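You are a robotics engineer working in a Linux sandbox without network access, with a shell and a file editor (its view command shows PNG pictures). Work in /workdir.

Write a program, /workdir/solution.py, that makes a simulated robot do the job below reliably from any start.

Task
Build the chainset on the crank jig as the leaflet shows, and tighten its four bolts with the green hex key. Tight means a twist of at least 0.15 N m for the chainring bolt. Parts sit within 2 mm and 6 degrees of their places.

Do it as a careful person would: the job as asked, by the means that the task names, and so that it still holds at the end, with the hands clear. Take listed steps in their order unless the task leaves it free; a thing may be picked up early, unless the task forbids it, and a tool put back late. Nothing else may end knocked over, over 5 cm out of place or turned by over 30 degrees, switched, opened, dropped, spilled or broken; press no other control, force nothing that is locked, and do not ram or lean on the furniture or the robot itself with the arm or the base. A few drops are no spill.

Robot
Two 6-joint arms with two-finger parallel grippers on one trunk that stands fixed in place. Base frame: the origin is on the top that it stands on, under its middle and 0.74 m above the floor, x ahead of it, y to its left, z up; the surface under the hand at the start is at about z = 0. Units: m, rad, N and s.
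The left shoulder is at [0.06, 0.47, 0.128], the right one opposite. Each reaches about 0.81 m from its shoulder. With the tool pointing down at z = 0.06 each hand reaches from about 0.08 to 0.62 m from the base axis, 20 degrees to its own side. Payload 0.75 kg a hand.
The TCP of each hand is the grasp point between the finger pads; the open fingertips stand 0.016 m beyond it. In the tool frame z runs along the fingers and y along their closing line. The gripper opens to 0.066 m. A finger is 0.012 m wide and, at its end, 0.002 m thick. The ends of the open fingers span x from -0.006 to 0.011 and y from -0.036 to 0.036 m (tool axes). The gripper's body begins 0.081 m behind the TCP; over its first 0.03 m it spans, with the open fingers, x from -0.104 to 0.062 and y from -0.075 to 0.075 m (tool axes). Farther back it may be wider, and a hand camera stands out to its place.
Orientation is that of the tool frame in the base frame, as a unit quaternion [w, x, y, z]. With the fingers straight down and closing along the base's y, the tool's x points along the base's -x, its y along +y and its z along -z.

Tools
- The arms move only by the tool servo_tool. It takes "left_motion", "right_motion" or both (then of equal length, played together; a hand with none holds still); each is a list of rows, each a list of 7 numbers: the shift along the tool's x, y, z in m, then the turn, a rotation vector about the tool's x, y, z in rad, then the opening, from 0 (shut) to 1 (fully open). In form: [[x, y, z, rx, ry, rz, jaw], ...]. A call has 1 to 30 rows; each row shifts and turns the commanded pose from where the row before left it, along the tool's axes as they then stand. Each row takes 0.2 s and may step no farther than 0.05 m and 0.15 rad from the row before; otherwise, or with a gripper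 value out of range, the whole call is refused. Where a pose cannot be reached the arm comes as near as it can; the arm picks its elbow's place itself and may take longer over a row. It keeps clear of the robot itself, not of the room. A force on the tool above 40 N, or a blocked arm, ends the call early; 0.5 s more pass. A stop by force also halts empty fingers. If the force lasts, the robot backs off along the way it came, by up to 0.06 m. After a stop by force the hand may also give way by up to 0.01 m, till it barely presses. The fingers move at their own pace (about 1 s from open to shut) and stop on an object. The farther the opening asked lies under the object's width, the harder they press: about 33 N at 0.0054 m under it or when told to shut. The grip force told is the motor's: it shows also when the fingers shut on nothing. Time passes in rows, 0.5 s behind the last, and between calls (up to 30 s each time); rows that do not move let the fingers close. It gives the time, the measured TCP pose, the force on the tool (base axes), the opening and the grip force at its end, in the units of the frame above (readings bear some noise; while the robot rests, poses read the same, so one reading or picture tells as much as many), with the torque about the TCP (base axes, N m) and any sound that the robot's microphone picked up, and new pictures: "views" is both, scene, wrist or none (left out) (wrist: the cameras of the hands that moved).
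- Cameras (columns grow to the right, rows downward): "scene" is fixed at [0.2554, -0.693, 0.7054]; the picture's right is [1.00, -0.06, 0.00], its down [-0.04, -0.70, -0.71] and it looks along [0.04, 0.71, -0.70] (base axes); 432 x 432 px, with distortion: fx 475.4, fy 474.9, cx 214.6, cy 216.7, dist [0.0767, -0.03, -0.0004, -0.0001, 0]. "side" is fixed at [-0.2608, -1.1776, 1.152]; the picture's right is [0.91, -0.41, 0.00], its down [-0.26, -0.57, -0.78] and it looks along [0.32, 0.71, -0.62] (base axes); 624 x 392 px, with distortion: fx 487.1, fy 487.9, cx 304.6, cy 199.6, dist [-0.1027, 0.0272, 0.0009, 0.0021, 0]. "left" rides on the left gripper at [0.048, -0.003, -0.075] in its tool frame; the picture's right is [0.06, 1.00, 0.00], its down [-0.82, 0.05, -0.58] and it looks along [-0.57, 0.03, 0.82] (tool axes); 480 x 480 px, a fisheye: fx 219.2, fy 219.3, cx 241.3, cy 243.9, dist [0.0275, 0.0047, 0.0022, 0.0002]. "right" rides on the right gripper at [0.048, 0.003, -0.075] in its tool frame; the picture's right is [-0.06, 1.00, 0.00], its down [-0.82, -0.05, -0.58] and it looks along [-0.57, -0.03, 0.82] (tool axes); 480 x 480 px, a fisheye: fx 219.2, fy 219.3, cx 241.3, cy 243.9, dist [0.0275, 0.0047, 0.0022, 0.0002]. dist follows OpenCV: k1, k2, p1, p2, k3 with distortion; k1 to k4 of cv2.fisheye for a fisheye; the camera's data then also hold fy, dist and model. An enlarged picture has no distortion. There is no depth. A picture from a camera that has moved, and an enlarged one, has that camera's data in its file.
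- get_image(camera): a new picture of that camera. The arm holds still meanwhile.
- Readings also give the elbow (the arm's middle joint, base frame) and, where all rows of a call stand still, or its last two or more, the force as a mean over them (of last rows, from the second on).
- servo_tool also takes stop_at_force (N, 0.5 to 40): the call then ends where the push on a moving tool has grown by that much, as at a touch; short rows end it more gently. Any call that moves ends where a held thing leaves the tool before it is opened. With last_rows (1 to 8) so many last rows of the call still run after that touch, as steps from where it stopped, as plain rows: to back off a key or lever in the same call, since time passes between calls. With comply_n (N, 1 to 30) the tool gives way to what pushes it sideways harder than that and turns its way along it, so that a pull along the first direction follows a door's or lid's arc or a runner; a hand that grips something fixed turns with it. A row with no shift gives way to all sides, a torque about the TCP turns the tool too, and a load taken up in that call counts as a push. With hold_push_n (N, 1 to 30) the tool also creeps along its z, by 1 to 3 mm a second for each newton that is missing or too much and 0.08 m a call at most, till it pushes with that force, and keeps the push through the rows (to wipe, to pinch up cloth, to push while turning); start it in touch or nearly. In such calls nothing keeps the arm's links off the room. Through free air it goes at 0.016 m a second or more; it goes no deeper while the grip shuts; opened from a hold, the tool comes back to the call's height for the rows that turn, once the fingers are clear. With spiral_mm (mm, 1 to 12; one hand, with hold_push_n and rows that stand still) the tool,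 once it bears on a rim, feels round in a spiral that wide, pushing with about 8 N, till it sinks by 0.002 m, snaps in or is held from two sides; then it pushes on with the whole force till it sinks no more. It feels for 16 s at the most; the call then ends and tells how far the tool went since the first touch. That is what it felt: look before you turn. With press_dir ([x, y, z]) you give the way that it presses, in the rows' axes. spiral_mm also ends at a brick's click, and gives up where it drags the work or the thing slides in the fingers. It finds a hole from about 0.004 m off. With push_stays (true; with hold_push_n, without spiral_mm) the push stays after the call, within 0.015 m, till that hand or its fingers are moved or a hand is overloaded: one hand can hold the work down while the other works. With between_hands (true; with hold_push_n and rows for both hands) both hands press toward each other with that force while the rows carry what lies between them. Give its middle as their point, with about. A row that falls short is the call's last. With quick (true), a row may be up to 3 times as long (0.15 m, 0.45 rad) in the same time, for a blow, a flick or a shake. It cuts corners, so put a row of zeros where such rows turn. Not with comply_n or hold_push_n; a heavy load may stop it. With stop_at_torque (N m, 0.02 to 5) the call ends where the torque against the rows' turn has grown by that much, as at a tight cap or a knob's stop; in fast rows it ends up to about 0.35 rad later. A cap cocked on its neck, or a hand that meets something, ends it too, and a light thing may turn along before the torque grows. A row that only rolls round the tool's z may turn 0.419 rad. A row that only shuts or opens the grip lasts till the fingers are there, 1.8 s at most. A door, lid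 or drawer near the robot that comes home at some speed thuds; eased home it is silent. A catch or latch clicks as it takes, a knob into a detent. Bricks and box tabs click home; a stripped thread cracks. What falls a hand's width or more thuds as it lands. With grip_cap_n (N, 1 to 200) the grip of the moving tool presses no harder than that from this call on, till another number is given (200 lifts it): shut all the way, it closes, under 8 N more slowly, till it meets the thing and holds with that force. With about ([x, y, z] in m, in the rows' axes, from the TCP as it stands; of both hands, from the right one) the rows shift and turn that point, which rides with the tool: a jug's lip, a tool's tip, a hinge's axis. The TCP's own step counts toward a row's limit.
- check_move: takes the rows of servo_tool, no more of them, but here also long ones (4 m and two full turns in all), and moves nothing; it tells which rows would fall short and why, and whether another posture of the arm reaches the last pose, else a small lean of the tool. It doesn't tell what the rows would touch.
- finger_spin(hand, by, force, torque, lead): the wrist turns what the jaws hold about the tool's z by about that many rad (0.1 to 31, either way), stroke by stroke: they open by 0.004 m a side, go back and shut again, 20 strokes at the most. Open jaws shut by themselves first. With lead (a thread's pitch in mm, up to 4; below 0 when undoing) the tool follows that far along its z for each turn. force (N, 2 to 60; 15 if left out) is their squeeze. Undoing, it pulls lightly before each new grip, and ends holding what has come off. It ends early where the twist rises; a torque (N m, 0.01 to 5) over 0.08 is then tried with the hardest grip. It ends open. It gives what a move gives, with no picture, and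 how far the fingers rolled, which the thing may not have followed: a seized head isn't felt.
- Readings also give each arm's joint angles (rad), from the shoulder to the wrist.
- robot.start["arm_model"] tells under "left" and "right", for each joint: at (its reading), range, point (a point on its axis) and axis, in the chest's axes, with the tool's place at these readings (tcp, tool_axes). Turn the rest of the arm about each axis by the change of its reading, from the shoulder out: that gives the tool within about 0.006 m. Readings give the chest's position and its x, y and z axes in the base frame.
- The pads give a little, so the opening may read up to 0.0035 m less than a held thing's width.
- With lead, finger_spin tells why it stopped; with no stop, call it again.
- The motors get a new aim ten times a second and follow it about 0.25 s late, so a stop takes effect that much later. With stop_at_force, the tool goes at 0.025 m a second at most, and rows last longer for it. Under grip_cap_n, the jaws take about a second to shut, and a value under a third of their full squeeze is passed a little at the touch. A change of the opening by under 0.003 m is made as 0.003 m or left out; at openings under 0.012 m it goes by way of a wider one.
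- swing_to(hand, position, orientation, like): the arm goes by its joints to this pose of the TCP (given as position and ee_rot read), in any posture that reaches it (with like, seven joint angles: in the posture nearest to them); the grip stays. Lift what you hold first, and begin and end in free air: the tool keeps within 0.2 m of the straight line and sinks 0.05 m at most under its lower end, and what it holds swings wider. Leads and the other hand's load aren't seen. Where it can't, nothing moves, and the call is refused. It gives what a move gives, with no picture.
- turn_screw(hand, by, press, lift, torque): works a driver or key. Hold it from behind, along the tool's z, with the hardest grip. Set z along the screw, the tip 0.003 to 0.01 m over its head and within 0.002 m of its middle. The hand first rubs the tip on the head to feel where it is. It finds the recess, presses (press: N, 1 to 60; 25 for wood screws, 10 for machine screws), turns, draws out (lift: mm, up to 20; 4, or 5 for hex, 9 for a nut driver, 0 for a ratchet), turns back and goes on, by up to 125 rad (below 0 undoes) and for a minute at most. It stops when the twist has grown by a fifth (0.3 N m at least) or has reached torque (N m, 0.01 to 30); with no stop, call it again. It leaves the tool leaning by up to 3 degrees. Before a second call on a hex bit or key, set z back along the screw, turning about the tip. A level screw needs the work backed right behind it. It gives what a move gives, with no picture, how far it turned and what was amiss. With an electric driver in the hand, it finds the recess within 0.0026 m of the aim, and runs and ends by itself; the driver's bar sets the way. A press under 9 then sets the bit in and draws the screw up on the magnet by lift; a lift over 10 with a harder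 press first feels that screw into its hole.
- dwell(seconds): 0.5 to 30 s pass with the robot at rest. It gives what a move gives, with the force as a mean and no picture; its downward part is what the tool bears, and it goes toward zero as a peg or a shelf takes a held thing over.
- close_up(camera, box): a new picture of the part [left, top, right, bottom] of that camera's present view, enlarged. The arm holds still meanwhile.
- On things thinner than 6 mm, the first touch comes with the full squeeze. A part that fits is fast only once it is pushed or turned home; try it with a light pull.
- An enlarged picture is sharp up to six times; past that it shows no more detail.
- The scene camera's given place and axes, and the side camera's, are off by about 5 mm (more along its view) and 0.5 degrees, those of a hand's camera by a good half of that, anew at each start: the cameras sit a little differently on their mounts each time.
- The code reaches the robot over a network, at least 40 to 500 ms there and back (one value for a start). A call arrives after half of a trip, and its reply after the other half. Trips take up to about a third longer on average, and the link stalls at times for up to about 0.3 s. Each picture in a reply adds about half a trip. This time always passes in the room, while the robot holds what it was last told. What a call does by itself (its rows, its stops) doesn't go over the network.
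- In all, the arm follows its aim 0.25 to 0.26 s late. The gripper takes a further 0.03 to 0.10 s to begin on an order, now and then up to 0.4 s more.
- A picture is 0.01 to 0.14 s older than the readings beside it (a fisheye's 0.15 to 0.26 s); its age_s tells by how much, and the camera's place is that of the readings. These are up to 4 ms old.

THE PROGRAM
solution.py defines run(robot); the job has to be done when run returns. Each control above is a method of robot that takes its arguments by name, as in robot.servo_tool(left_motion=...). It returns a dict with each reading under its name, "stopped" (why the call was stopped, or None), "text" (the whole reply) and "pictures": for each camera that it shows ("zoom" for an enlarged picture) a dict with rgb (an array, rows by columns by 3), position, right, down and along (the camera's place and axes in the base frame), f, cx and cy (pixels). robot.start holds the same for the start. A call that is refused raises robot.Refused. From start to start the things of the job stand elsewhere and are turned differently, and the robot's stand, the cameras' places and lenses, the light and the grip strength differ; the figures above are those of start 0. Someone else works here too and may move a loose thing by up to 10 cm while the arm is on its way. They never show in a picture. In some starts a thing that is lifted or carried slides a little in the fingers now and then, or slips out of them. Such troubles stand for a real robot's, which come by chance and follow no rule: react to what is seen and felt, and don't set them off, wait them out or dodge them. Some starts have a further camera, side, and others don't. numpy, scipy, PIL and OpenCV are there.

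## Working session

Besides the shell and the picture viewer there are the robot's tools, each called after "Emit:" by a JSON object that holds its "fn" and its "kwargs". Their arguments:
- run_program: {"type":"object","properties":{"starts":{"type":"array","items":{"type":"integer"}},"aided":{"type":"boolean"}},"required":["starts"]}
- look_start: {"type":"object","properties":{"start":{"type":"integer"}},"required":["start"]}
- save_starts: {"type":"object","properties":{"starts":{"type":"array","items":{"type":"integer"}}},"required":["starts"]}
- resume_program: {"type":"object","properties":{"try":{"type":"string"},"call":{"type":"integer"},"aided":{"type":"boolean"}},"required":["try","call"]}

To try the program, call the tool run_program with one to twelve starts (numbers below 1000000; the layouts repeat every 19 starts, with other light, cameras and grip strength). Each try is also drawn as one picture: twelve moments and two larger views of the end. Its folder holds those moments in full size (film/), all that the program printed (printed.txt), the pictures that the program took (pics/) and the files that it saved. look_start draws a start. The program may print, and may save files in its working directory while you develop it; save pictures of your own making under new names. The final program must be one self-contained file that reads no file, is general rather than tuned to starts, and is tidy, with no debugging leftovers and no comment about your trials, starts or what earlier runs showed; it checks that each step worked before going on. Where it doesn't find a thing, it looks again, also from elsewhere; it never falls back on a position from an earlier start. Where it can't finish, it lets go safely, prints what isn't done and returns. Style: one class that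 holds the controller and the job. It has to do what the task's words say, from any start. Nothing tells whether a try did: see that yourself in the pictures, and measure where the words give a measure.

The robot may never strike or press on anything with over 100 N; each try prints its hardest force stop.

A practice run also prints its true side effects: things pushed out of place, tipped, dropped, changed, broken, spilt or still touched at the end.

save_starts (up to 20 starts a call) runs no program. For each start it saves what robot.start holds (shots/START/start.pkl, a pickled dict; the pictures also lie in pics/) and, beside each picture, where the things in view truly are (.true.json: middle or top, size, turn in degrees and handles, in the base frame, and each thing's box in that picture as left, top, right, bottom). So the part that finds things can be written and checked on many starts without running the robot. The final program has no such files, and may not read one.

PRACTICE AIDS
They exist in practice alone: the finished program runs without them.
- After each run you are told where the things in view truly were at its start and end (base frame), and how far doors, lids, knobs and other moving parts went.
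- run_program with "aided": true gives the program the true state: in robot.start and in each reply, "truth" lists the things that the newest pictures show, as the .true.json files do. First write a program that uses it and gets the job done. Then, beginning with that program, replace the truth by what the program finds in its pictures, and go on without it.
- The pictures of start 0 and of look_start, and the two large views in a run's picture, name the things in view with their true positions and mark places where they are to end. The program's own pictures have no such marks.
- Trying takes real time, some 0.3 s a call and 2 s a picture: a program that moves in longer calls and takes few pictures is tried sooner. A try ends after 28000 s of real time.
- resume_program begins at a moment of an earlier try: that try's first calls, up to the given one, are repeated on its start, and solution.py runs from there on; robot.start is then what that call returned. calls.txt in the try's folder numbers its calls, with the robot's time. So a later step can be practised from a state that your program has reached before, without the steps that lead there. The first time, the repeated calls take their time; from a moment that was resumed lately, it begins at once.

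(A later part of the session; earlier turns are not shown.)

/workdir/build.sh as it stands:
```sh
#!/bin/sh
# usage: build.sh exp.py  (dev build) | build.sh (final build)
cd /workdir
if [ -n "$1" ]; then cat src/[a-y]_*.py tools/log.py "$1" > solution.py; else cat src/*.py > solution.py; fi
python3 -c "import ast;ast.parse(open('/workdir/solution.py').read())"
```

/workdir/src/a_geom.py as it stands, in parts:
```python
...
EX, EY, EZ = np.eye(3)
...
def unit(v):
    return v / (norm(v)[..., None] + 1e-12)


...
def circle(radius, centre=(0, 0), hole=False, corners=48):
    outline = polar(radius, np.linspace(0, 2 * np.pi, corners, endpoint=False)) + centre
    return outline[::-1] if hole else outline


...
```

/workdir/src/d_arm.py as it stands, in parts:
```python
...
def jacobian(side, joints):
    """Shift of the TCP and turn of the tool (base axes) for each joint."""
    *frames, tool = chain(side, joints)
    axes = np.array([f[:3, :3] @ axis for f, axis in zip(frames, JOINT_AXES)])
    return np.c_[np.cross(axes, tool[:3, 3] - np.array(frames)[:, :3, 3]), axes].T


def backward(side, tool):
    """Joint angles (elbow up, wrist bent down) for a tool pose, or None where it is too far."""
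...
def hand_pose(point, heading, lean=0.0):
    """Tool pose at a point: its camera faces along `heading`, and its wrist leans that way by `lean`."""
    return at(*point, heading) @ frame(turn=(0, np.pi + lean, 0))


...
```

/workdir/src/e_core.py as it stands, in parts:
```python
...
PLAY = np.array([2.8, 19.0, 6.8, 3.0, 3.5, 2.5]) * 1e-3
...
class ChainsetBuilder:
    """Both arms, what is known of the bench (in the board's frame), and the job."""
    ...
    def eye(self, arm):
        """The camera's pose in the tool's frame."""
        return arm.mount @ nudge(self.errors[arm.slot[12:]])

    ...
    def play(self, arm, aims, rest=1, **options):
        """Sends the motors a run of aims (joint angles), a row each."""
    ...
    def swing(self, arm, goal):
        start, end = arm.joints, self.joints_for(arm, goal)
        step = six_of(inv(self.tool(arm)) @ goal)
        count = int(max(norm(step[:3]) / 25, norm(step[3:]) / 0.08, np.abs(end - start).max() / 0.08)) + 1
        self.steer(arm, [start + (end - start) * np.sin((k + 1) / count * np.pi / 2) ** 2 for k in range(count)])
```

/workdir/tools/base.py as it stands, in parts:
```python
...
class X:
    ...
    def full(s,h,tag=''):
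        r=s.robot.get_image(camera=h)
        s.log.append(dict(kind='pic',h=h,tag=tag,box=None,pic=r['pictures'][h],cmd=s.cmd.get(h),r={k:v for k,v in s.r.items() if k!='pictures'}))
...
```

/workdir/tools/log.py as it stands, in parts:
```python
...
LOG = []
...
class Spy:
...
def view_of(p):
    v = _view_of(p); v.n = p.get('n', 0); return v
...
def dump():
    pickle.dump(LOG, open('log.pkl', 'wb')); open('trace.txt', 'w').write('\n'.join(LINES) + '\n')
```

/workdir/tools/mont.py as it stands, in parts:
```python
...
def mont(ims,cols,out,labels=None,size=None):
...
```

Emit:
{"fn": "run_program", "kwargs": {"starts": [0,1,4,9,10,11]}}

```text
start 0: the program ran to its end; ended at 358 s after 152 calls; force stops 0; side effects: none; picture: runs/007_start0/film.png
truly, at the start (base frame, m): crank arm middle [0.458, 0.05, 0.037], turned -84.0 degrees; chain guard middle [0.402, 0.306, 0.028], turned -84.0 degrees; big chainring middle [0.457, -0.181, 0.026], turned -84.0 degrees; small chainring middle [0.241, 0.249, 0.026], turned -84.0 degrees; chainring spacer middle [0.318, -0.165, 0.023], turned -84.0 degrees; chainring spacer middle [0.322, -0.201, 0.023], turned -84.0 degrees; chainring spacer middle [0.325, -0.236, 0.023], turned -84.0 degrees; chainring spacer middle [0.329, -0.272, 0.023], turned -84.0 degrees; chainring bolt middle [0.212, -0.196, 0.006], turned -174.0 degrees; chainring bolt middle [0.4, -0.004, 0.018], turned 112.0 degrees; chainring bolt middle [0.285, -0.167, 0.018], turned 81.0 degrees; chainring bolt middle [0.413, -0.339, 0.006], turned -126.0 degrees; chainset board middle [0.359, 0.036, 0.024], turned -84.0 degrees; crank jig middle [0.289, -0.012, 0.032], turned -84.0 degrees; hex key middle [0.385, -0.309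, 0.064], turned 6.0 degrees; chainset leaflet middle [0.642, 0.051, 0.133], turned -83.0 degrees
truly, at the end (base frame, m): crank arm middle [0.458, 0.05, 0.037], turned -84.0 degrees; chain guard middle [0.402, 0.306, 0.028], turned -84.0 degrees; big chainring middle [0.457, -0.181, 0.026], turned -84.0 degrees; small chainring middle [0.241, 0.249, 0.026], turned -84.0 degrees; chainring spacer middle [0.318, -0.165, 0.023], turned -84.0 degrees; chainring spacer middle [0.322, -0.201, 0.023], turned -84.0 degrees; chainring spacer middle [0.325, -0.236, 0.023], turned -84.0 degrees; chainring spacer middle [0.329, -0.272, 0.023], turned -84.0 degrees; chainring bolt middle [0.212, -0.196, 0.006], turned -174.0 degrees; chainring bolt middle [0.4, -0.004, 0.018], turned 112.0 degrees; chainring bolt middle [0.285, -0.167, 0.018], turned 81.0 degrees; chainring bolt middle [0.413, -0.339, 0.006], turned -126.0 degrees; hex key middle [0.385, -0.309, 0.064], turned 6.0 degrees; chainset board middle [0.359, 0.036, 0.024], turned -84.0 degrees; crank jig middle [0.289, -0.012, 0.032], turned -84.0 degrees; scrap tray middle [0.522, -0.661, 0.013], turned -84.0 degrees
real 245.46166563034058

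start 1: the program ran to its end; ended at 317 s after 144 calls; force stops 0; side effects: none; picture: runs/007_start1/film.png
truly, at the start (base frame, m): crank arm middle [0.453, 0.006, 0.037], turned -87.0 degrees; chain guard middle [0.411, 0.265, 0.028], turned -87.0 degrees; big chainring middle [0.439, -0.224, 0.026], turned -87.0 degrees; small chainring middle [0.247, 0.217, 0.026], turned -87.0 degrees; chainring spacer middle [0.3, -0.201, 0.023], turned -87.0 degrees; chainring spacer middle [0.302, -0.237, 0.023], turned -87.0 degrees; chainring spacer middle [0.304, -0.273, 0.023], turned -87.0 degrees; chainring spacer middle [0.305, -0.309, 0.023], turned -87.0 degrees; chainring bolt middle [0.23, 0.125, 0.018], turned -72.0 degrees; chainring bolt middle [0.375, -0.018, 0.018], turned -64.0 degrees; chainring bolt middle [0.214, -0.334, 0.018], turned -1.0 degrees; chainring bolt middle [0.202, -0.133, 0.018], turned -47.0 degrees; hex key middle [0.359, -0.348, 0.064], turned 3.0 degrees; crank jig middle [0.28, -0.046, 0.032], turned -87.0 degrees; chainset board middle [0.353, -0.003, 0.024], turned -87.0 degrees; chainset leaflet middle [0.631, 0.006, 0.133], turned -88.0 degrees
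truly, at the end (base frame, m): crank arm middle [0.453, 0.006, 0.037], turned -87.0 degrees; chain guard middle [0.411, 0.265, 0.028], turned -87.0 degrees; big chainring middle [0.439, -0.224, 0.026], turned -87.0 degrees; small chainring middle [0.247, 0.217, 0.026], turned -87.0 degrees; chainring spacer middle [0.3, -0.201, 0.023], turned -87.0 degrees; chainring spacer middle [0.302, -0.237, 0.023], turned -87.0 degrees; chainring spacer middle [0.304, -0.273, 0.023], turned -87.0 degrees; chainring spacer middle [0.305, -0.309, 0.023], turned -87.0 degrees; chainring bolt middle [0.23, 0.125, 0.018], turned -72.0 degrees; chainring bolt middle [0.375, -0.018, 0.018], turned -64.0 degrees; chainring bolt middle [0.214, -0.334, 0.018], turned -1.0 degrees; chainring bolt middle [0.202, -0.133, 0.018], turned -47.0 degrees; hex key middle [0.359, -0.348, 0.064], turned 3.0 degrees; chainset board middle [0.353, -0.003, 0.024], turned -87.0 degrees; chainset leaflet middle [0.631, 0.006, 0.133], turned -88.0 degrees; crank jig middle [0.28, -0.046, 0.032], turned -87.0 degrees
real 220.09109163284302

start 4: the program ran to its end; ended at 261 s after 136 calls; force stops 0; side effects: none; picture: runs/007_start4/film.png
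truly, at the start (base frame, m): crank arm middle [0.454, -0.022, 0.037], turned -95.0 degrees; chain guard middle [0.445, 0.241, 0.028], turned -95.0 degrees; big chainring middle [0.411, -0.248, 0.026], turned -95.0 degrees; small chainring middle [0.276, 0.214, 0.026], turned -95.0 degrees; chainring spacer middle [0.276, -0.207, 0.023], turned -95.0 degrees; chainring spacer middle [0.274, -0.243, 0.023], turned -95.0 degrees; chainring spacer middle [0.271, -0.279, 0.023], turned -95.0 degrees; chainring spacer middle [0.268, -0.315, 0.023], turned -95.0 degrees; chainring bolt middle [0.183, -0.237, 0.018], turned 174.0 degrees; chainring bolt middle [0.276, -0.401, 0.007], turned -52.0 degrees; chainring bolt middle [0.234, -0.325, 0.018], turned 87.0 degrees; chainring bolt middle [0.323, -0.402, 0.007], turned 63.0 degrees; hex key middle [0.316, -0.361, 0.064], turned -5.0 degrees; crank jig middle [0.276, -0.052, 0.032], turned -95.0 degrees; chainset board middle [0.354, -0.018, 0.024], turned -95.0 degrees; chainset leaflet middle [0.636, -0.034, 0.133], turned -93.0 degrees
truly, at the end (base frame, m): crank arm middle [0.454, -0.022, 0.037], turned -95.0 degrees; chain guard middle [0.445, 0.241, 0.028], turned -95.0 degrees; big chainring middle [0.411, -0.248, 0.026], turned -95.0 degrees; small chainring middle [0.276, 0.214, 0.026], turned -95.0 degrees; chainring spacer middle [0.276, -0.207, 0.023], turned -95.0 degrees; chainring spacer middle [0.274, -0.243, 0.023], turned -95.0 degrees; chainring spacer middle [0.271, -0.279, 0.023], turned -95.0 degrees; chainring spacer middle [0.268, -0.315, 0.023], turned -95.0 degrees; chainring bolt middle [0.183, -0.237, 0.018], turned 174.0 degrees; chainring bolt middle [0.276, -0.401, 0.007], turned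 -52.0 degrees; chainring bolt middle [0.234, -0.325, 0.018], turned 87.0 degrees; chainring bolt middle [0.323, -0.402, 0.007], turned 63.0 degrees; crank jig middle [0.276, -0.052, 0.032], turned -95.0 degrees; chainset board middle [0.354, -0.018, 0.024], turned -95.0 degrees; chainset leaflet middle [0.636, -0.034, 0.133], turned -93.0 degrees; hex key middle [0.316, -0.361, 0.064], turned -5.0 degrees
real 187.5339105129242

start 9: the program ran to its end; ended at 314 s after 141 calls; force stops 1, the hardest at 42 N; side effects: big chainring is still touched; picture: runs/007_start9/film.png
truly, at the start (base frame, m): crank arm middle [0.457, 0.134, 0.037], turned -85.0 degrees; chain guard middle [0.403, 0.391, 0.028], turned -85.0 degrees; big chainring middle [0.454, -0.097, 0.026], turned -85.0 degrees; small chainring middle [0.242, 0.335, 0.026], turned -85.0 degrees; chainring spacer middle [0.315, -0.08, 0.023], turned -85.0 degrees; chainring spacer middle [0.318, -0.116, 0.023], turned -85.0 degrees; chainring spacer middle [0.322, -0.151, 0.023], turned -85.0 degrees; chainring spacer middle [0.325, -0.187, 0.023], turned -85.0 degrees; chainring bolt middle [0.398, 0.154, 0.018], turned -99.0 degrees; chainring bolt middle [0.181, 0.147, 0.007], turned -102.0 degrees; chainring bolt middle [0.208, 0.07, 0.018], turned -179.0 degrees; chainring bolt middle [0.204, -0.181, 0.006], turned -162.0 degrees; crank jig middle [0.287, 0.073, 0.032], turned -85.0 degrees; chainset board middle [0.358, 0.12, 0.024], turned -85.0 degrees; hex key middle [0.381, -0.224, 0.064], turned 5.0 degrees; chainset leaflet middle [0.637, 0.222, 0.133], turned -84.0 degrees
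truly, at the end (base frame, m): crank arm middle [0.462, 0.13, 0.037], turned -84.0 degrees; chain guard middle [0.405, 0.386, 0.028], turned -84.0 degrees; big chainring middle [0.54, -0.133, 0.024], turned 5.0 degrees; small chainring middle [0.244, 0.329, 0.026], turned -84.0 degrees; chainring spacer middle [0.322, -0.085, 0.023], turned -84.0 degrees; chainring spacer middle [0.325, -0.121, 0.023], turned -84.0 degrees; chainring spacer middle [0.329, -0.156, 0.023], turned -84.0 degrees; chainring spacer middle [0.333, -0.192, 0.023], turned -84.0 degrees; chainring bolt middle [0.403, 0.15, 0.018], turned -96.0 degrees; chainring bolt middle [0.181, 0.147, 0.007], turned -102.0 degrees; chainring bolt middle [0.214, 0.063, 0.018], turned -178.0 degrees; chainring bolt middle [0.204, -0.181, 0.006], turned -162.0 degrees; hex key middle [0.389, -0.228, 0.064], turned 107.0 degrees; chainset board middle [0.363, 0.115, 0.024], turned -84.0 degrees; crank jig middle [0.293, 0.068, 0.032], turned -84.0 degrees; chainset leaflet middle [0.637, 0.222, 0.133], turned -84.0 degrees
real 244.13348174095154

start 10: the program ran to its end; ended at 274 s after 142 calls; force stops 0; side effects: none; picture: runs/007_start10/film.png
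truly, at the start (base frame, m): crank arm middle [0.401, 0.035, 0.037], turned -93.0 degrees; chain guard middle [0.386, 0.298, 0.028], turned -93.0 degrees; big chainring middle [0.364, -0.192, 0.026], turned -93.0 degrees; small chainring middle [0.218, 0.267, 0.026], turned -93.0 degrees; chainring spacer middle [0.228, -0.154, 0.023], turned -93.0 degrees; chainring spacer middle [0.226, -0.19, 0.023], turned -93.0 degrees; chainring spacer middle [0.224, -0.226, 0.023], turned -93.0 degrees; chainring spacer middle [0.222, -0.262, 0.023], turned -93.0 degrees; chainring bolt middle [0.114, -0.337, 0.007], turned 72.0 degrees; chainring bolt middle [0.043, -0.32, 0.006], turned -129.0 degrees; chainring bolt middle [0.297, -0.085, 0.018], turned 102.0 degrees; chainring bolt middle [0.298, -0.048, 0.018], turned 131.0 degrees; hex key middle [0.272, -0.307, 0.064], turned -3.0 degrees; crank jig middle [0.224, 0.001, 0.032], turned -93.0 degrees; chainset board middle [0.301, 0.037, 0.024], turned -93.0 degrees; chainset leaflet middle [0.58, -0.017, 0.133], turned -94.0 degrees
truly, at the end (base frame, m): crank arm middle [0.401, 0.035, 0.037], turned -93.0 degrees; chain guard middle [0.386, 0.298, 0.028], turned -93.0 degrees; big chainring middle [0.364, -0.192, 0.026], turned -93.0 degrees; small chainring middle [0.218, 0.267, 0.026], turned -93.0 degrees; chainring spacer middle [0.228, -0.154, 0.023], turned -93.0 degrees; chainring spacer middle [0.226, -0.19, 0.023], turned -93.0 degrees; chainring spacer middle [0.224, -0.226, 0.023], turned -93.0 degrees; chainring spacer middle [0.222, -0.262, 0.023], turned -93.0 degrees; chainring bolt middle [0.114, -0.337, 0.007], turned 72.0 degrees; chainring bolt middle [0.043, -0.32, 0.006], turned -129.0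 degrees; chainring bolt middle [0.297, -0.085, 0.018], turned 103.0 degrees; chainring bolt middle [0.298, -0.048, 0.018], turned 129.0 degrees; chainset board middle [0.301, 0.037, 0.024], turned -93.0 degrees; hex key middle [0.272, -0.307, 0.064], turned -3.0 degrees; crank jig middle [0.224, 0.001, 0.032], turned -93.0 degrees; chainset leaflet middle [0.583, 0.024, 0.133], turned -86.0 degrees
real 204.43975853919983

start 11: the program ran to its end; ended at 271 s after 141 calls; force stops 0; side effects: none; picture: runs/007_start11/film.png
truly, at the start (base frame, m): crank arm middle [0.442, 0.006, 0.037], turned -94.0 degrees; chain guard middle [0.429, 0.269, 0.028], turned -94.0 degrees; big chainring middle [0.403, -0.221, 0.026], turned -94.0 degrees; small chainring middle [0.26, 0.239, 0.026], turned -94.0 degrees; chainring spacer middle [0.268, -0.182, 0.023], turned -94.0 degrees; chainring spacer middle [0.266, -0.218, 0.023], turned -94.0 degrees; chainring spacer middle [0.263, -0.254, 0.023], turned -94.0 degrees; chainring spacer middle [0.261, -0.29, 0.023], turned -94.0 degrees; chainring bolt middle [0.194, -0.077, 0.018], turned 168.0 degrees; chainring bolt middle [0.387, 0.055, 0.018], turned 78.0 degrees; chainring bolt middle [0.174, -0.201, 0.018], turned 123.0 degrees; chainring bolt middle [0.403, -0.324, 0.018], turned 131.0 degrees; hex key middle [0.31, -0.335, 0.064], turned -4.0 degrees; crank jig middle [0.265, -0.027, 0.032], turned -94.0 degrees; chainset board middle [0.342, 0.009, 0.024], turned -94.0 degrees; chainset leaflet middle [0.619, 0.006, 0.133], turned -92.0 degrees
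truly, at the end (base frame, m): crank arm middle [0.442, 0.006, 0.037], turned -94.0 degrees; chain guard middle [0.429, 0.269, 0.028], turned -94.0 degrees; big chainring middle [0.403, -0.221, 0.026], turned -94.0 degrees; small chainring middle [0.26, 0.239, 0.026], turned -94.0 degrees; chainring spacer middle [0.268, -0.182, 0.023], turned -94.0 degrees; chainring spacer middle [0.266, -0.218, 0.023], turned -94.0 degrees; chainring spacer middle [0.263, -0.254, 0.023], turned -94.0 degrees; chainring spacer middle [0.261, -0.29, 0.023], turned -94.0 degrees; chainring bolt middle [0.194, -0.077, 0.018], turned 168.0 degrees; chainring bolt middle [0.387, 0.055, 0.018], turned 78.0 degrees; chainring bolt middle [0.174, -0.201, 0.018], turned 123.0 degrees; chainring bolt middle [0.403, -0.324, 0.018], turned 131.0 degrees; chainset leaflet middle [0.619, 0.006, 0.133], turned -92.0 degrees; chainset board middle [0.342, 0.009, 0.024], turned -94.0 degrees; crank jig middle [0.265, -0.027, 0.032], turned -94.0 degrees; hex key middle [0.31, -0.335, 0.064], turned -4.0 degrees
real 199.81573343276978
```

```bash
cd /workdir && grep -v fine runs/007_start0/trace.txt | cut -c1-170; grep -v fine runs/007_start9/trace.txt | tail -32 | cut -c1-200; grep fine runs/007_start1/trace.txt | sed -n '1,15p;31,45p' | cut -c1-200
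```

```text
[0]   match 0 find_board<body 10 score 0.41 n 6369 strain 4.32 [ 5.99 -3.52 11.43  0.08  1.03 -0.56]
[0]   match 0 find_board<body 10 score 0.28 n 6362 strain 0.87 [ 1.12 -2.76  1.77  0.19  0.23 -0.12]
[0] base [368.97  57.85   0.     0.     0.    -1.48]
[0]   match 0 take_bearings<body 10 score 0.51 n 3996 strain 2.01 [-25.8  -15.65  -8.24  -1.32  -1.    -1.12]
[0]   match 0 take_bearings<body 10 score 0.36 n 4545 strain 2.25 [-11.2    6.88   5.48   3.84  -0.05   1.51]
[3]   match 3 take_bearings<body 10 score 0.54 n 918 strain 0.48 [ 0.17  0.84  1.17 -0.22  0.06  0.04]
[3] left innov at tcp [ 1.59 -0.2   0.57] at target [ 1.88 -0.18  0.68]
[6]   match 6 take_bearings<body 10 score 0.55 n 903 strain 0.92 [-0.64 -1.12 -0.19 -0.16  0.44  0.21]
[6] left innov at tcp [0.78 0.25 0.35] at target [ 0.81 -0.52  0.38]
[8]   match 8 take_bearings<body 10 score 0.85 n 455 strain 2.14 [ 0.33 -1.44  0.08 -0.6  -0.36 -0.17]
[8] left innov at tcp [-0.34  0.33  0.34] at target [-0.66 -0.68  0.65]
[15]   match 15 take_bearings<body 10 score 0.75 n 431 strain 1.85 [ 1.96  1.51  0.28  0.65 -0.15 -0.02]
[15] left innov at tcp [-1.57  0.89 -0.08] at target [-1.58 -0.14 -0.38]
[18]   match 18 take_bearings<body 10 score 0.75 n 972 strain 1.27 [-1.25 -0.67 -0.34 -0.17  0.02 -0.11]
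[18] left innov at tcp [-0.55 -1.18 -0.25] at target [-0.29 -1.31 -0.05]
[22]   match 22 take_bearings<body 10 score 0.55 n 1323 strain 3.04 [-1.28 -1.55 -1.61 -0.66  0.44  0.15]
[22] left innov at tcp [ 0.25 -0.83 -1.48] at target [-0.01  0.35 -0.79]
[29]   match 29 take_bearings<body 10 score 0.75 n 466 strain 1.88 [-0.4  -0.4   1.34 -0.12  0.08  0.12]
[29] left innov at tcp [-0.22 -0.18  1.36] at target [ 0.08 -0.33  1.46]
[31]   match 31 take_bearings<body 10 score 0.77 n 497 strain 1.71 [ 0.59  0.82  0.45  0.46 -0.03  0.17]
[31] left innov at tcp [-0.4  -0.5   0.27] at target [ 0.3  -0.8   0.14]
[33]   match 33 take_bearings<body 10 score 0.58 n 1186 strain 2.33 [-0.29 -1.4  -1.12 -0.47 -0.12 -0.07]
[33] left innov at tcp [ 0.64 -0.73 -0.94] at target [ 0.78  0.07 -0.46]
[33] left errors [ 0.48 -0.04 -0.22 -0.06  0.72  0.25  0.74 -0.2   0.08 -0.    0.73 -0.05  0.3   1.26 -0.01  1.32 -0.21 -0.19]
[74]   match 74 take_bearings<body 10 score 0.55 n 1335 strain 2.05 [ 5.22 -7.61 -4.41 -1.24 -0.03  0.14]
[74] right innov at tcp [-8.22 -2.21 -2.25] at target [-6.14  0.76 -1.23]
[76]   match 76 take_bearings<body 10 score 0.71 n 766 strain 1.66 [ 2.03  0.53  1.31  0.39 -0.52 -0.1 ]
[76] right innov at tcp [0.06 1.19 1.26] at target [-0.81 -0.38  0.82]
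[79]   match 79 take_bearings<body 10 score 0.58 n 1754 strain 1.67 [-3.31  0.96  0.61 -0.27  0.69  0.26]
[79] right innov at tcp [-2.68  0.08 -0.11] at target [-1.47 -1.8   0.04]
[86]   match 86 take_bearings<body 10 score 0.72 n 1264 strain 1.72 [ 1.55 -0.09  0.15  0.13 -0.49 -0.21]
[86] right innov at tcp [-0.53  0.6   0.2 ] at target [-0.27 -1.14 -0.05]
[89]   match 89 take_bearings<body 10 score 0.73 n 559 strain 2.19 [-0.86 -3.33 -0.31 -0.65  0.11  0.08]
[89] right innov at tcp [0.28 2.23 0.87] at target [-0.11  0.67  1.11]
[91]   match 91 take_bearings<body 10 score 0.68 n 1231 strain 0.76 [-0.68 -0.36  0.15 -0.05 -0.06 -0.04]
[91] right innov at tcp [-0.47  0.65  0.24] at target [-0.71  0.68  0.27]
[97]   match 97 take_bearings<body 10 score 0.71 n 565 strain 2.15 [-0.64  1.22 -0.4   0.54  0.34  0.22]
[97] right innov at tcp [-0.28 -0.08 -0.51] at target [ 1.52 -0.48 -1.18]
[99]   match 99 take_bearings<body 10 score 0.60 n 1334 strain 1.52 [ 0.08  0.63  1.31 -0.05 -0.01 -0.1 ]
[99] right innov at tcp [ 0.01 -1.04  1.07] at target [-0.2  -1.17  1.11]
[101]   match 101 take_bearings<body 10 score 0.56 n 936 strain 1.20 [ 0.56 -0.68 -0.28 -0.17 -0.22 -0.04]
[101] right innov at tcp [-0.51 -0.04 -0.11] at target [ 0.16 -0.35  0.01]
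[101] right errors [-0.28  1.23  0.15 -0.32  0.8   0.72  2.15 -0.02 -0.34 -1.63 -0.18 -0.58  0.05  0.48 -0.5   0.5  -0.27 -0.29]
[15] left innov at tcp [-0.69  0.9  -0.33] at target [-0.29 -0.71 -0.77]
[18]   match 18 take_bearings<body 10 score 0.66 n 1008 strain 1.60 [-0.94  0.68  0.3  -0.44  0.15 -0.25]
[18] left innov at tcp [ 1.27 -0.87  0.24] at target [ 1.97 -1.01  0.75]
[22]   match 22 take_bearings<body 10 score 0.44 n 1345 strain 2.21 [-1.16 -1.11 -1.16 -0.32  0.39  0.29]
[22] left innov at tcp [ 0.16 -0.89 -1.07] at target [-0.39 -0.12 -0.74]
[29]   match 29 take_bearings<body 10 score 0.68 n 495 strain 1.97 [-0.94 -0.81  0.43 -0.23  0.35  0.13]
[29] left innov at tcp [-0.46  0.24  0.55] at target [ 0.3  -0.04  0.74]
[31]   match 31 take_bearings<body 10 score 0.70 n 529 strain 2.01 [ 1.08  0.35  0.92  0.51 -0.16  0.04]
[31] left innov at tcp [-0.3  -0.81  0.96] at target [ 0.54 -0.82  0.81]
[33]   match 33 take_bearings<body 10 score 0.48 n 1192 strain 2.37 [-0.25 -1.03 -0.99 -0.58 -0.08 -0.06]
[33] left innov at tcp [ 0.44 -0.24 -0.9 ] at target [ 0.47  0.76 -0.3 ]
[33] left errors [ 0.2  -0.09 -0.35  0.14  1.28  0.14  0.42 -0.62  0.08 -0.61 -0.33  2.11 -0.04  0.22  0.84 -0.38 -0.65 -0.11]
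[74]   match 74 take_bearings<body 10 score 0.59 n 1372 strain 1.26 [-0.46  0.28 -1.15  0.    0.78  0.17]
[74] right innov at tcp [-0.69  0.38 -1.16] at target [-2.46  1.74 -1.16]
[76]   match 76 take_bearings<body 10 score 0.72 n 725 strain 3.33 [ 3.66  1.95  2.85  0.64 -0.83 -0.35]
[76] right innov at tcp [1.28 2.5  2.51] at target [-0.08 -0.26  1.76]
[79]   match 79 take_bearings<body 10 score 0.62 n 1834 strain 1.63 [-1.97 -1.92 -0.05 -0.67  0.4   0.23]
[79] right innov at tcp [-0.61  1.42  0.34] at target [-0.68 -1.01  0.67]
[86]   match 86 take_bearings<body 10 score 0.74 n 1234 strain 1.50 [ 1.18  0.89  0.33  0.17 -0.33 -0.25]
[86] right innov at tcp [0.39 0.84 0.23] at target [ 0.42 -0.62 -0.05]
[89]   match 89 take_bearings<body 10 score 0.69 n 1204 strain 2.04 [-0.69 -1.9  -0.21 -0.5   0.3   0.17]
[89] right innov at tcp [0.52 1.   0.21] at target [ 0.41 -0.72  0.6 ]
[91]   match 91 take_bearings<body 10 score 0.75 n 595 strain 1.42 [-1.4   0.62  0.19  0.21  0.2   0.15]
[91] right innov at tcp [-0.78  0.82  0.09] at target [ 0.06  0.41 -0.17]
[97]   match 97 take_bearings<body 10 score 0.65 n 1298 strain 1.11 [ 0.93  0.46  0.57  0.08 -0.09 -0.13]
[97] right innov at tcp [ 0.76 -0.5   0.46] at target [ 0.3  -0.26  0.37]
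[99]   match 99 take_bearings<body 10 score 0.61 n 908 strain 1.15 [ 0.78 -0.34 -0.12  0.07 -0.26 -0.09]
[99] right innov at tcp [-0.58  0.11  0.05] at target [-0.43 -0.65 -0.04]
[101]   match 101 take_bearings<body 10 score 0.66 n 1744 strain 0.40 [-0.   -0.14 -0.17 -0.04  0.07  0.01]
[101] right innov at tcp [-0.09  0.15 -0.13] at target [ 0.07  0.27 -0.1 ]
[101] right errors [ 0.01  0.11  0.29  0.05 -0.1  -0.01 -0.04  0.13 -0.07 -0.35  0.2   0.71  0.14 -0.74 -0.2  -0.62 -0.95 -0.56]
[134] HALT servo_tool stopped in row 9 (right hand): the force on the tool passed its limit at 42 N (the readings are from after the stop); the commanded pose is now the measured one play<steer<swing<
[35] fine left 0 0 [-0.97 -1.04  2.4 ] [ 2.12 -3.32 -2.59 -0.11 -1.06 -3.02] droop [-3.05 -9.1   2.08 -6.29 -0.28 -2.25]
[36] fine left 0 1 [0.62 0.68 0.73] [-2.06 -1.13 -0.56  1.69  4.04 -1.59] droop [-0.99 -7.97  2.64 -7.98 -4.31 -0.67]
[37] fine left 0 2 [ 0.74  0.78 -2.  ] [-1.66  4.36 -0.46  0.25  3.69 -1.42] droop [  0.67 -12.33   3.11  -8.22  -8.     0.76]
[38] fine left 0 3 [-0.48 -0.47 -2.02] [ 2.41  4.14 -0.07 -3.62 -2.97  4.27] droop [ -1.74 -16.47   3.17  -4.6   -5.03  -3.52]
[39] fine left 0 4 [-1.4  -0.37  2.23] [-0.1   0.94 -9.16  2.05  5.03  0.39] droop [ -1.64 -17.41  12.33  -6.66 -10.06  -3.9 ]
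[41] fine left 1 0 [1.39 1.13 4.01] [ -1.13 -11.92   5.94  -3.31   0.46  -4.96] droop [ 1.52  1.1  -5.35 -6.53  0.17  1.25]
[42] fine left 1 1 [-0.07  0.97 -1.48] [-1.23  3.77 -1.17 -1.89  0.54 -4.4 ] droop [ 2.75 -2.67 -4.18 -4.64 -0.37  5.65]
[43] fine left 1 2 [-0.17 -1.14 -1.18] [ 2.33  3.87 -2.38  0.13  1.87  7.6 ] droop [ 0.42 -6.54 -1.81 -4.77 -2.24 -1.95]
[44] fine left 1 3 [-0.09  0.39 -1.11] [-1.08  3.75 -2.41  0.73  2.22 -4.51] droop [  1.5  -10.29   0.6   -5.5   -4.46   2.56]
[45] fine left 1 4 [-1.17  0.55  2.19] [-1.36  0.38 -8.12  0.63  5.04 -4.55] droop [  2.86 -10.67   8.73  -6.13  -9.5    7.11]
[47] fine left 2 0 [-1.   -0.49  1.4 ] [ 0.12  2.68 -9.2   2.11  6.98  0.63] droop [ -1.94 -18.13  17.09  -4.49 -10.22  -1.66]
[48] fine left 2 1 [-0.52  1.15 -1.53] [-0.84  2.62  0.92 -3.81 -4.2  -1.1 ] droop [ -1.94 -20.75  16.17  -0.69  -6.03  -0.56]
[49] fine left 2 2 [-0.75  0.34  0.8 ] [-0.64 -1.97  0.56 -0.2  -4.21 -1.72] droop [ -1.3  -18.77  15.61  -0.49  -1.82   1.16]
[50] fine left 2 3 [ 0.91 -1.13 -0.05] [ 0.19 -0.38  0.83  5.41  3.42 -1.11] droop [ -1.3  -18.39  14.78  -5.89  -5.24   2.27]
[51] fine left 2 4 [ 0.35  0.45 -1.06] [-0.24 -0.66  4.73 -1.67 -4.61  4.02] droop [ -1.3  -17.73  10.04  -4.22  -0.63  -1.75]
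[103] fine right 0 0 [ 1.03  2.11 -0.71] [-10.3   -1.99   5.92  32.33  -3.37 -41.16] droop [ 16.32 -11.99  -2.57 -51.03  -2.77  86.1 ]
[104] fine right 0 1 [ 0.96  2.06 -1.08] [-10.2   -1.31   6.18  32.34  -4.35 -41.15] droop [ 26.52 -10.67  -8.76 -83.37   1.58 127.25]
[105] fine right 0 2 [ 0.97  2.09 -1.08] [-10.33  -1.31   6.2   32.75  -4.34 -40.57] droop [  36.85   -9.37  -14.95 -116.12    5.92  167.83]
[106] fine right 0 3 [ 0.97  2.09 -1.08] [-10.33  -1.31   6.2   32.75  -4.34 -40.57] droop [  47.18   -8.06  -21.15 -148.87   10.26  208.4 ]
[107] fine right 0 4 [-1.42  2.28  1.73] [-11.63  -2.97   4.52  39.42 -15.45 -43.46] droop [  58.81   -5.09  -25.67 -188.3    25.71  251.86]
[109] fine right 1 0 [-0.33 -6.37 -0.84] [12.87  1.93 -0.22 -4.61 -1.34 11.42] droop [  55.06  -10.71  -27.39 -168.42   20.63  229.64]
[110] fine right 1 1 [ 2.05  0.05 -2.31] [-1.73  2.09 -0.24  6.87 12.32 -1.09] droop [  56.79  -12.8   -27.15 -175.29    8.31  230.73]
[111] fine right 1 2 [ 1.05 -0.96 -0.88] [ 0.28  0.58 -0.55  6.97  7.44 -7.73] droop [  56.51  -13.38  -26.6  -182.26    0.87  238.46]
[112] fine right 1 3 [-2.71  1.78  2.95] [ -4.14  -2.39   0.71   6.82 -17.27  -7.96] droop [  60.65  -10.99  -27.31 -189.08   18.14  246.42]
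[113] fine right 1 4 [ 0.1  -1.97  0.35] [ 5.28 -1.19  0.75 -8.56 -0.37  3.73] droop [  55.37   -9.8   -28.06 -180.53   18.52  242.69]
[115] fine right 2 0 [1.94 4.44 9.94] [-17.9  -27.    15.04  50.35  -9.6  -65.39] droop [ 104.03   20.55 -104.89 -271.9    88.69  369.6 ]
[116] fine right 2 1 [0.56 3.99 6.6 ] [-17.63 -17.42  11.34  53.72 -12.84 -68.84] droop [ 121.66   37.97 -116.23 -325.62  101.53  438.44]
[117] fine right 2 2 [-0.26  3.68  5.36] [-16.98 -14.17  12.01  53.97 -19.63 -68.78] droop [ 138.63   52.14 -128.24 -379.59  121.16  507.22]
[118] fine right 2 3 [-0.61  3.33  2.83] [-16.73  -7.17   7.32  55.88 -14.66 -68.79] droop [ 155.37   59.31 -135.56 -435.47  135.82  576.  ]
[119] fine right 2 4 [-0.73  3.74  6.42] [-16.77 -11.81   1.19  51.96  -3.44 -67.9 ] droop [ 172.14   71.12 -136.75 -487.43  139.26  643.91]
```

View /workdir/runs/007_start9/film.png

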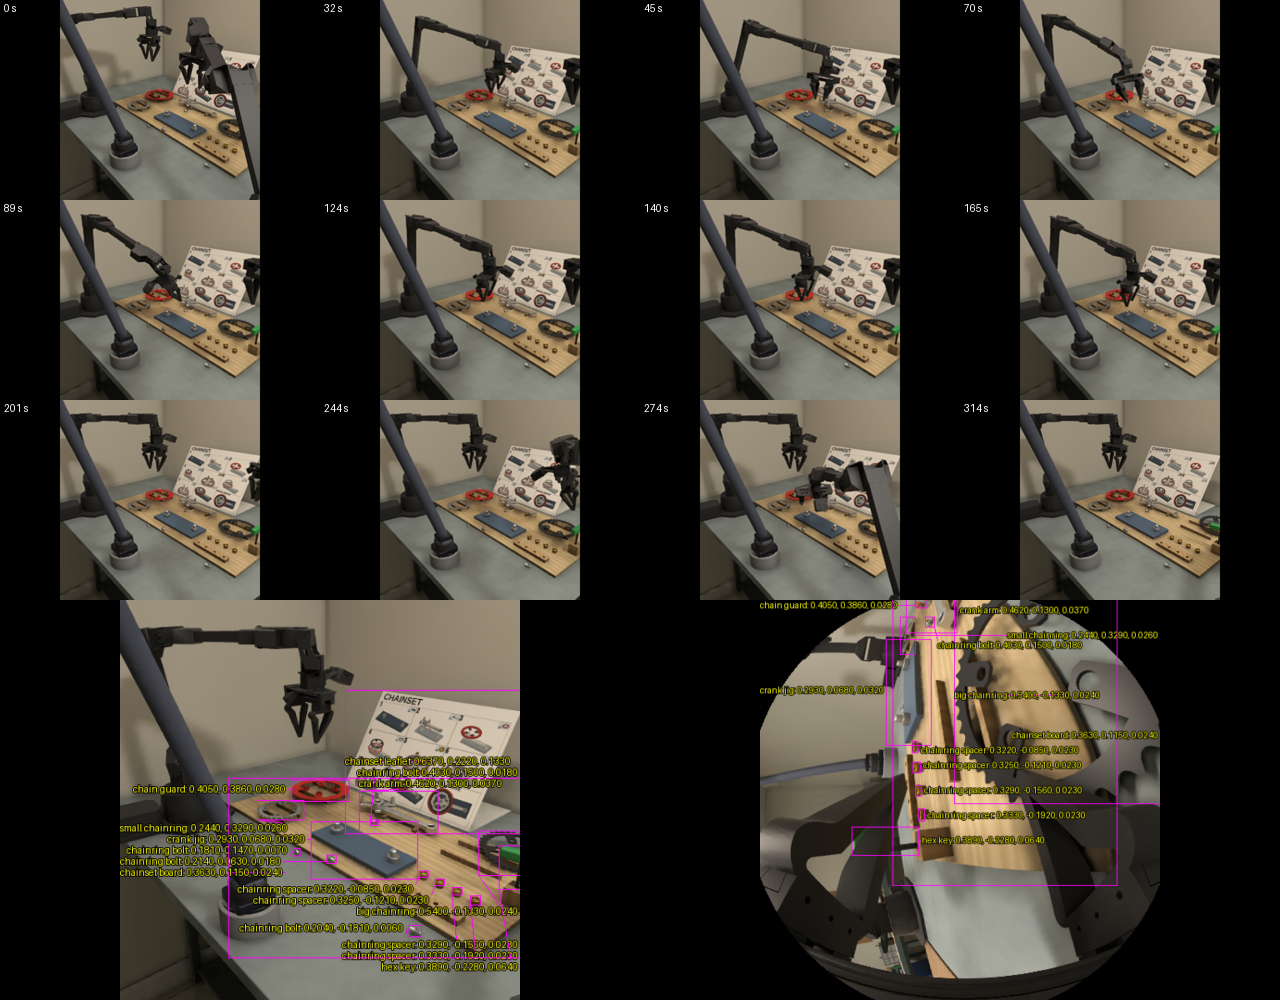

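```bash
cd /workdir
cat > tools/t6.py <<'EOF'
exec(open('/workdir/tools/dev.py').read())
import glob
D=[]
for f in sorted(glob.glob('/workdir/runs/007_start*/log.pkl')):
    L=[l for l in pickle.load(open(f,'rb')) if 'fine' in l and l['fine'][0]=='left']
    for a,b in zip(L,L[1:]):
        if b['fine'][2]==0: continue
        _,n,k,q0,qg,c,q=b['fine']; r=b['r']; J=jacobian('left',q); J[:3]/=1000
        tau=J.T@np.r_[r['left_contact_force'],r['left_moment']]
        ra=a['r']; taua=J.T@np.r_[ra['left_contact_force'],ra['left_moment']]
        D.append((f,(c-a['fine'][5])*1e3,(q-q0)*1e3,(c-q)*1e3,tau,(c-q0)*1e3,taua))
ims=[]
for j in range(6):
    S=[];S2=[]
    for f in sorted({d[0] for d in D}):
        X=np.array([d[1:] for d in D if d[0]==f])
        S.append((X[:,4,j],X[:,1,j])); S2.append((X[:,2,j],X[:,3,j]))
    ims+=[scatter(S,title=f'j{j} c-q0 / dq'),scatter(S2,title=f'j{j} c-q / tau')]
mont(ims,4,'/workdir/pics/m.png')
EOF
cat >> tools/dev.py <<'EOF'
def scatter(series,size=(420,320),title=''):
    im=np.full((size[1],size[0],3),255,np.uint8); A=np.vstack([np.c_[x,y] for x,y in series]); lo,hi=A.min(0),A.max(0)+1e-9
    cols=[(0,0,200),(200,0,0),(0,150,0),(200,120,0),(150,0,150),(0,150,150),(0,0,0)]
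    def P(a):
        u=(a-lo)/(hi-lo)*(np.array(size)-60)+30; u[:,1]=size[1]-u[:,1]; return u.astype(np.int32)
    o=P(np.zeros((1,2)))[0]; cv2.line(im,(0,int(o[1])),(size[0],int(o[1])),(200,200,200)); cv2.line(im,(int(o[0]),0),(int(o[0]),size[1]),(200,200,200))
    for (x,y),c in zip(series,cols*9):
        for p in P(np.c_[x,y]): cv2.circle(im,tuple(p),2,c,-1)
    cv2.putText(im,f'{title} x[{lo[0]:.3g},{hi[0]:.3g}] y[{lo[1]:.3g},{hi[1]:.3g}]',(4,16),0,.45,(0,0,0),1,cv2.LINE_AA)
    return im
def load(run):
    L=pickle.load(open(f'/workdir/runs/{run}/log.pkl','rb')); return L
def pic_view(l): return view_of({**l['pic'],'rgb':np.ascontiguousarray(cv2.imdecode(l['pic']['rgb'],1)[...,::-1])})
EOF
python3 tools/t6.py; python3 - <<'EOF'
import pickle
L=pickle.load(open('/workdir/runs/007_start1/log.pkl','rb'))
print([l for l in L if l['kind']=='servo_tool' and l['n']==104][0]['r']['text'][:900])
print([l for l in L if l['kind']=='servo_tool' and l['n']==104][0]['r']['stopped'])
EOF
```

```text
clock: 241.3
left_position: [0.2862, 0.2534, 0.2307]
left_ee_rot: [0.029, -0.014, 0.999, -0.005]
left_contact_force: [2.9, -3.3, 1.5]
left_moment: [0.06, 0.07, -0.03]
left_opening: 0.0658
left_grip_force: 0.1
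left_joint angles: [0.785, -0.183, 0.0, 1.766, -0.035, 1.511, 0.813]
left_elbow: [0.0628, 0.4667, 0.4339]
right_position: [0.2845, 0.0313, 0.1039]
right_ee_rot: [-0.179, 0.803, 0.518, 0.234]
right_contact_force: [0.1, 0.3, 1.9]
right_moment: [-0.13, 0.04, 0.03]
right_opening: 0.0659
right_grip_force: 0.1
right_joint angles: [1.131, 0.361, 0.0, 1.616, 0.098, 0.571, 3.061]
right_elbow: [0.129, -0.3241, 0.3882]
right hand out of reach, approached as far as the arm can: row 1 (row 1: joint 6 at its end (1 is at the shoulder); short by 0.007 m and 0.017 rad)
right joints allow a turn about the tool's z of: [0.0, -6.109]
chest position: [0.0, 0.0001, 0.1282]
chest axes: [[1.0, 0.0, 0.0], 
None
```

View /workdir/pics/m.png

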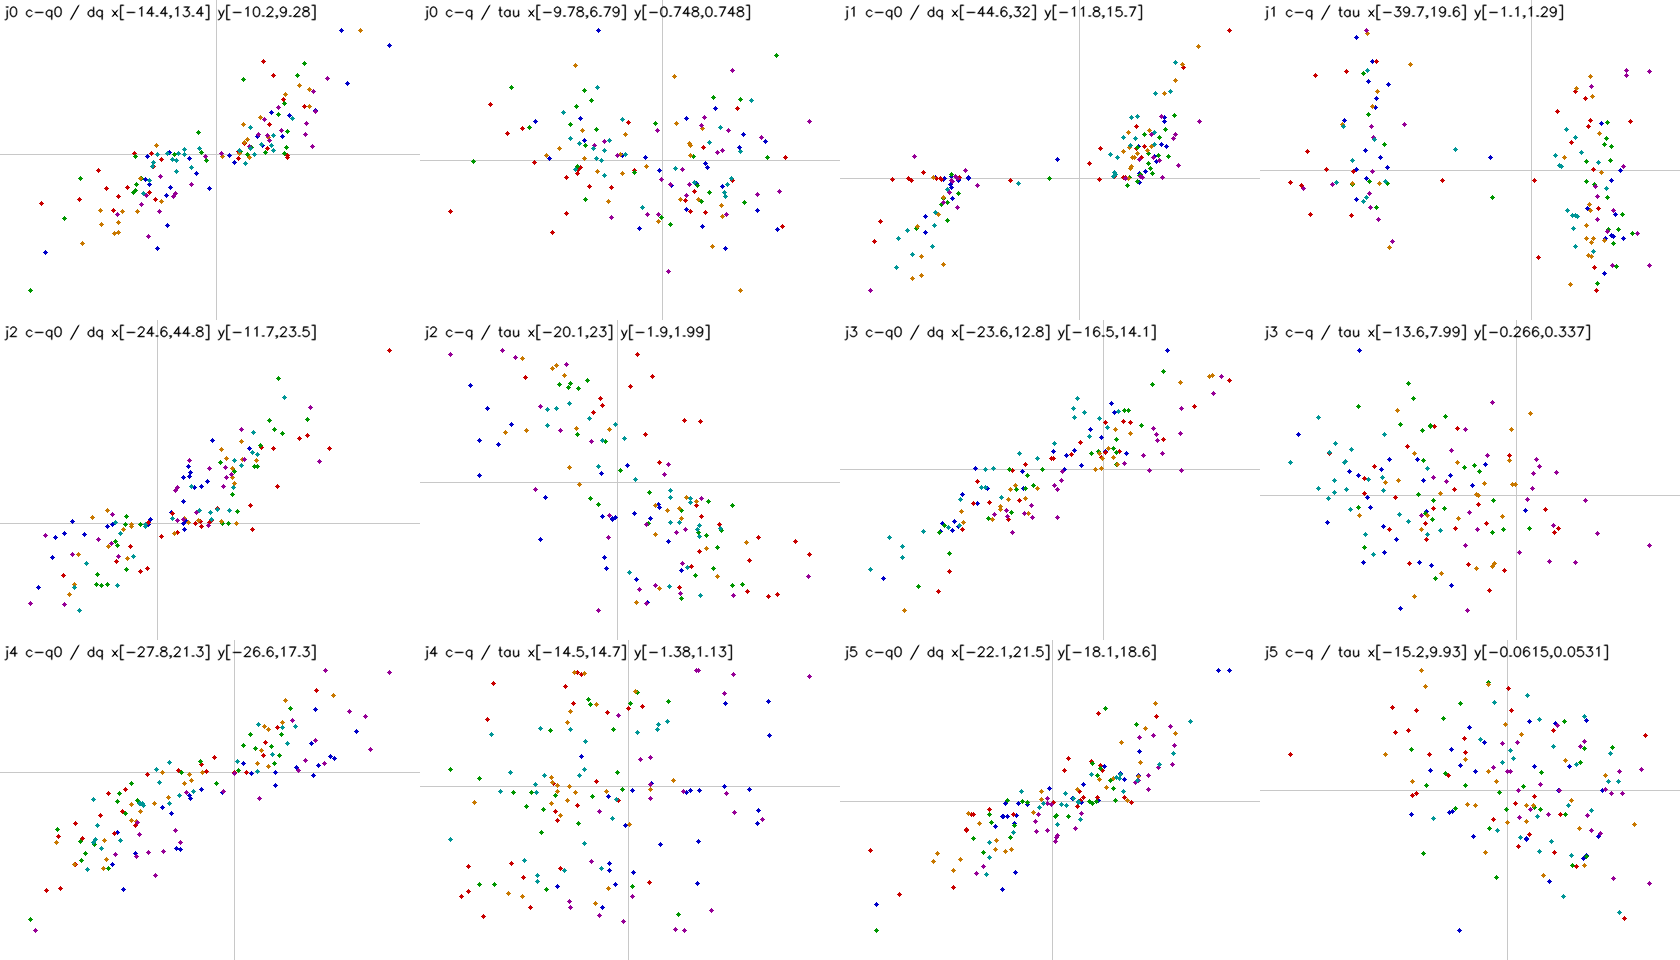

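```bash
cd /workdir && cat > exp.py <<'EOF'
def run(robot):
    t0=time.time()
    try: body(Spy(robot))
    except Exception: traceback.print_exc()
    dump(); print('real',time.time()-t0)
def body(robot):
    c=ChainsetBuilder(robot); rng=np.random.default_rng(1)
    L,R=c.arms['left'],c.arms['right']; which=abs(robot.start['left_position'][0]-.3208)<.001
    c.swing(R,hand_pose([260,-300,250],0)); c.swing(L,hand_pose([280,70,130],-1.0))
    a=L; cq=backward('left',a.command)
    def do(tag,aims,rest=1):
        c.play(a,aims,rest); LOG[-1]['id']=(tag,np.array(aims),a.joints)
    J=jacobian('left',cq); tang=unit(J[:3,0]); rad=np.cross(tang,EZ)
    if which:
        for tag,d,n in (('tang',np.linalg.solve(J,np.r_[tang*.25,0,0,0]),30),('j5',np.eye(6)[5]*1.5e-3,20),('j4',np.eye(6)[4]*1e-3,26),('j2',np.eye(6)[2]*1e-3,30),('j3',np.eye(6)[3]*1e-3,22),('j1',np.eye(6)[1]*2e-3,30)):
            for s in (1,-1):
                for k in range(n): cq=cq+s*d; do(tag,[cq],0)
    else:
        q0=cq.copy(); big=PLAY+.006
        for k in range(12):
            s=rng.choice([-1,1],6); s0=rng.choice([-1,1],6)
            for tag,fr in (('one',[1]),('one',[1]),('geo',1-.5**np.arange(1,9)),('lin',np.arange(1,9)/8)):
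                do('back',[q0-s*big]); do(tag,[q0-s*big+2*s*big*f for f in fr]); LOG[-1]['s']=s
                if tag=='geo': do('wait',[q0+s*big],5)
EOF
./build.sh exp.py
```

```text
(no output)
```

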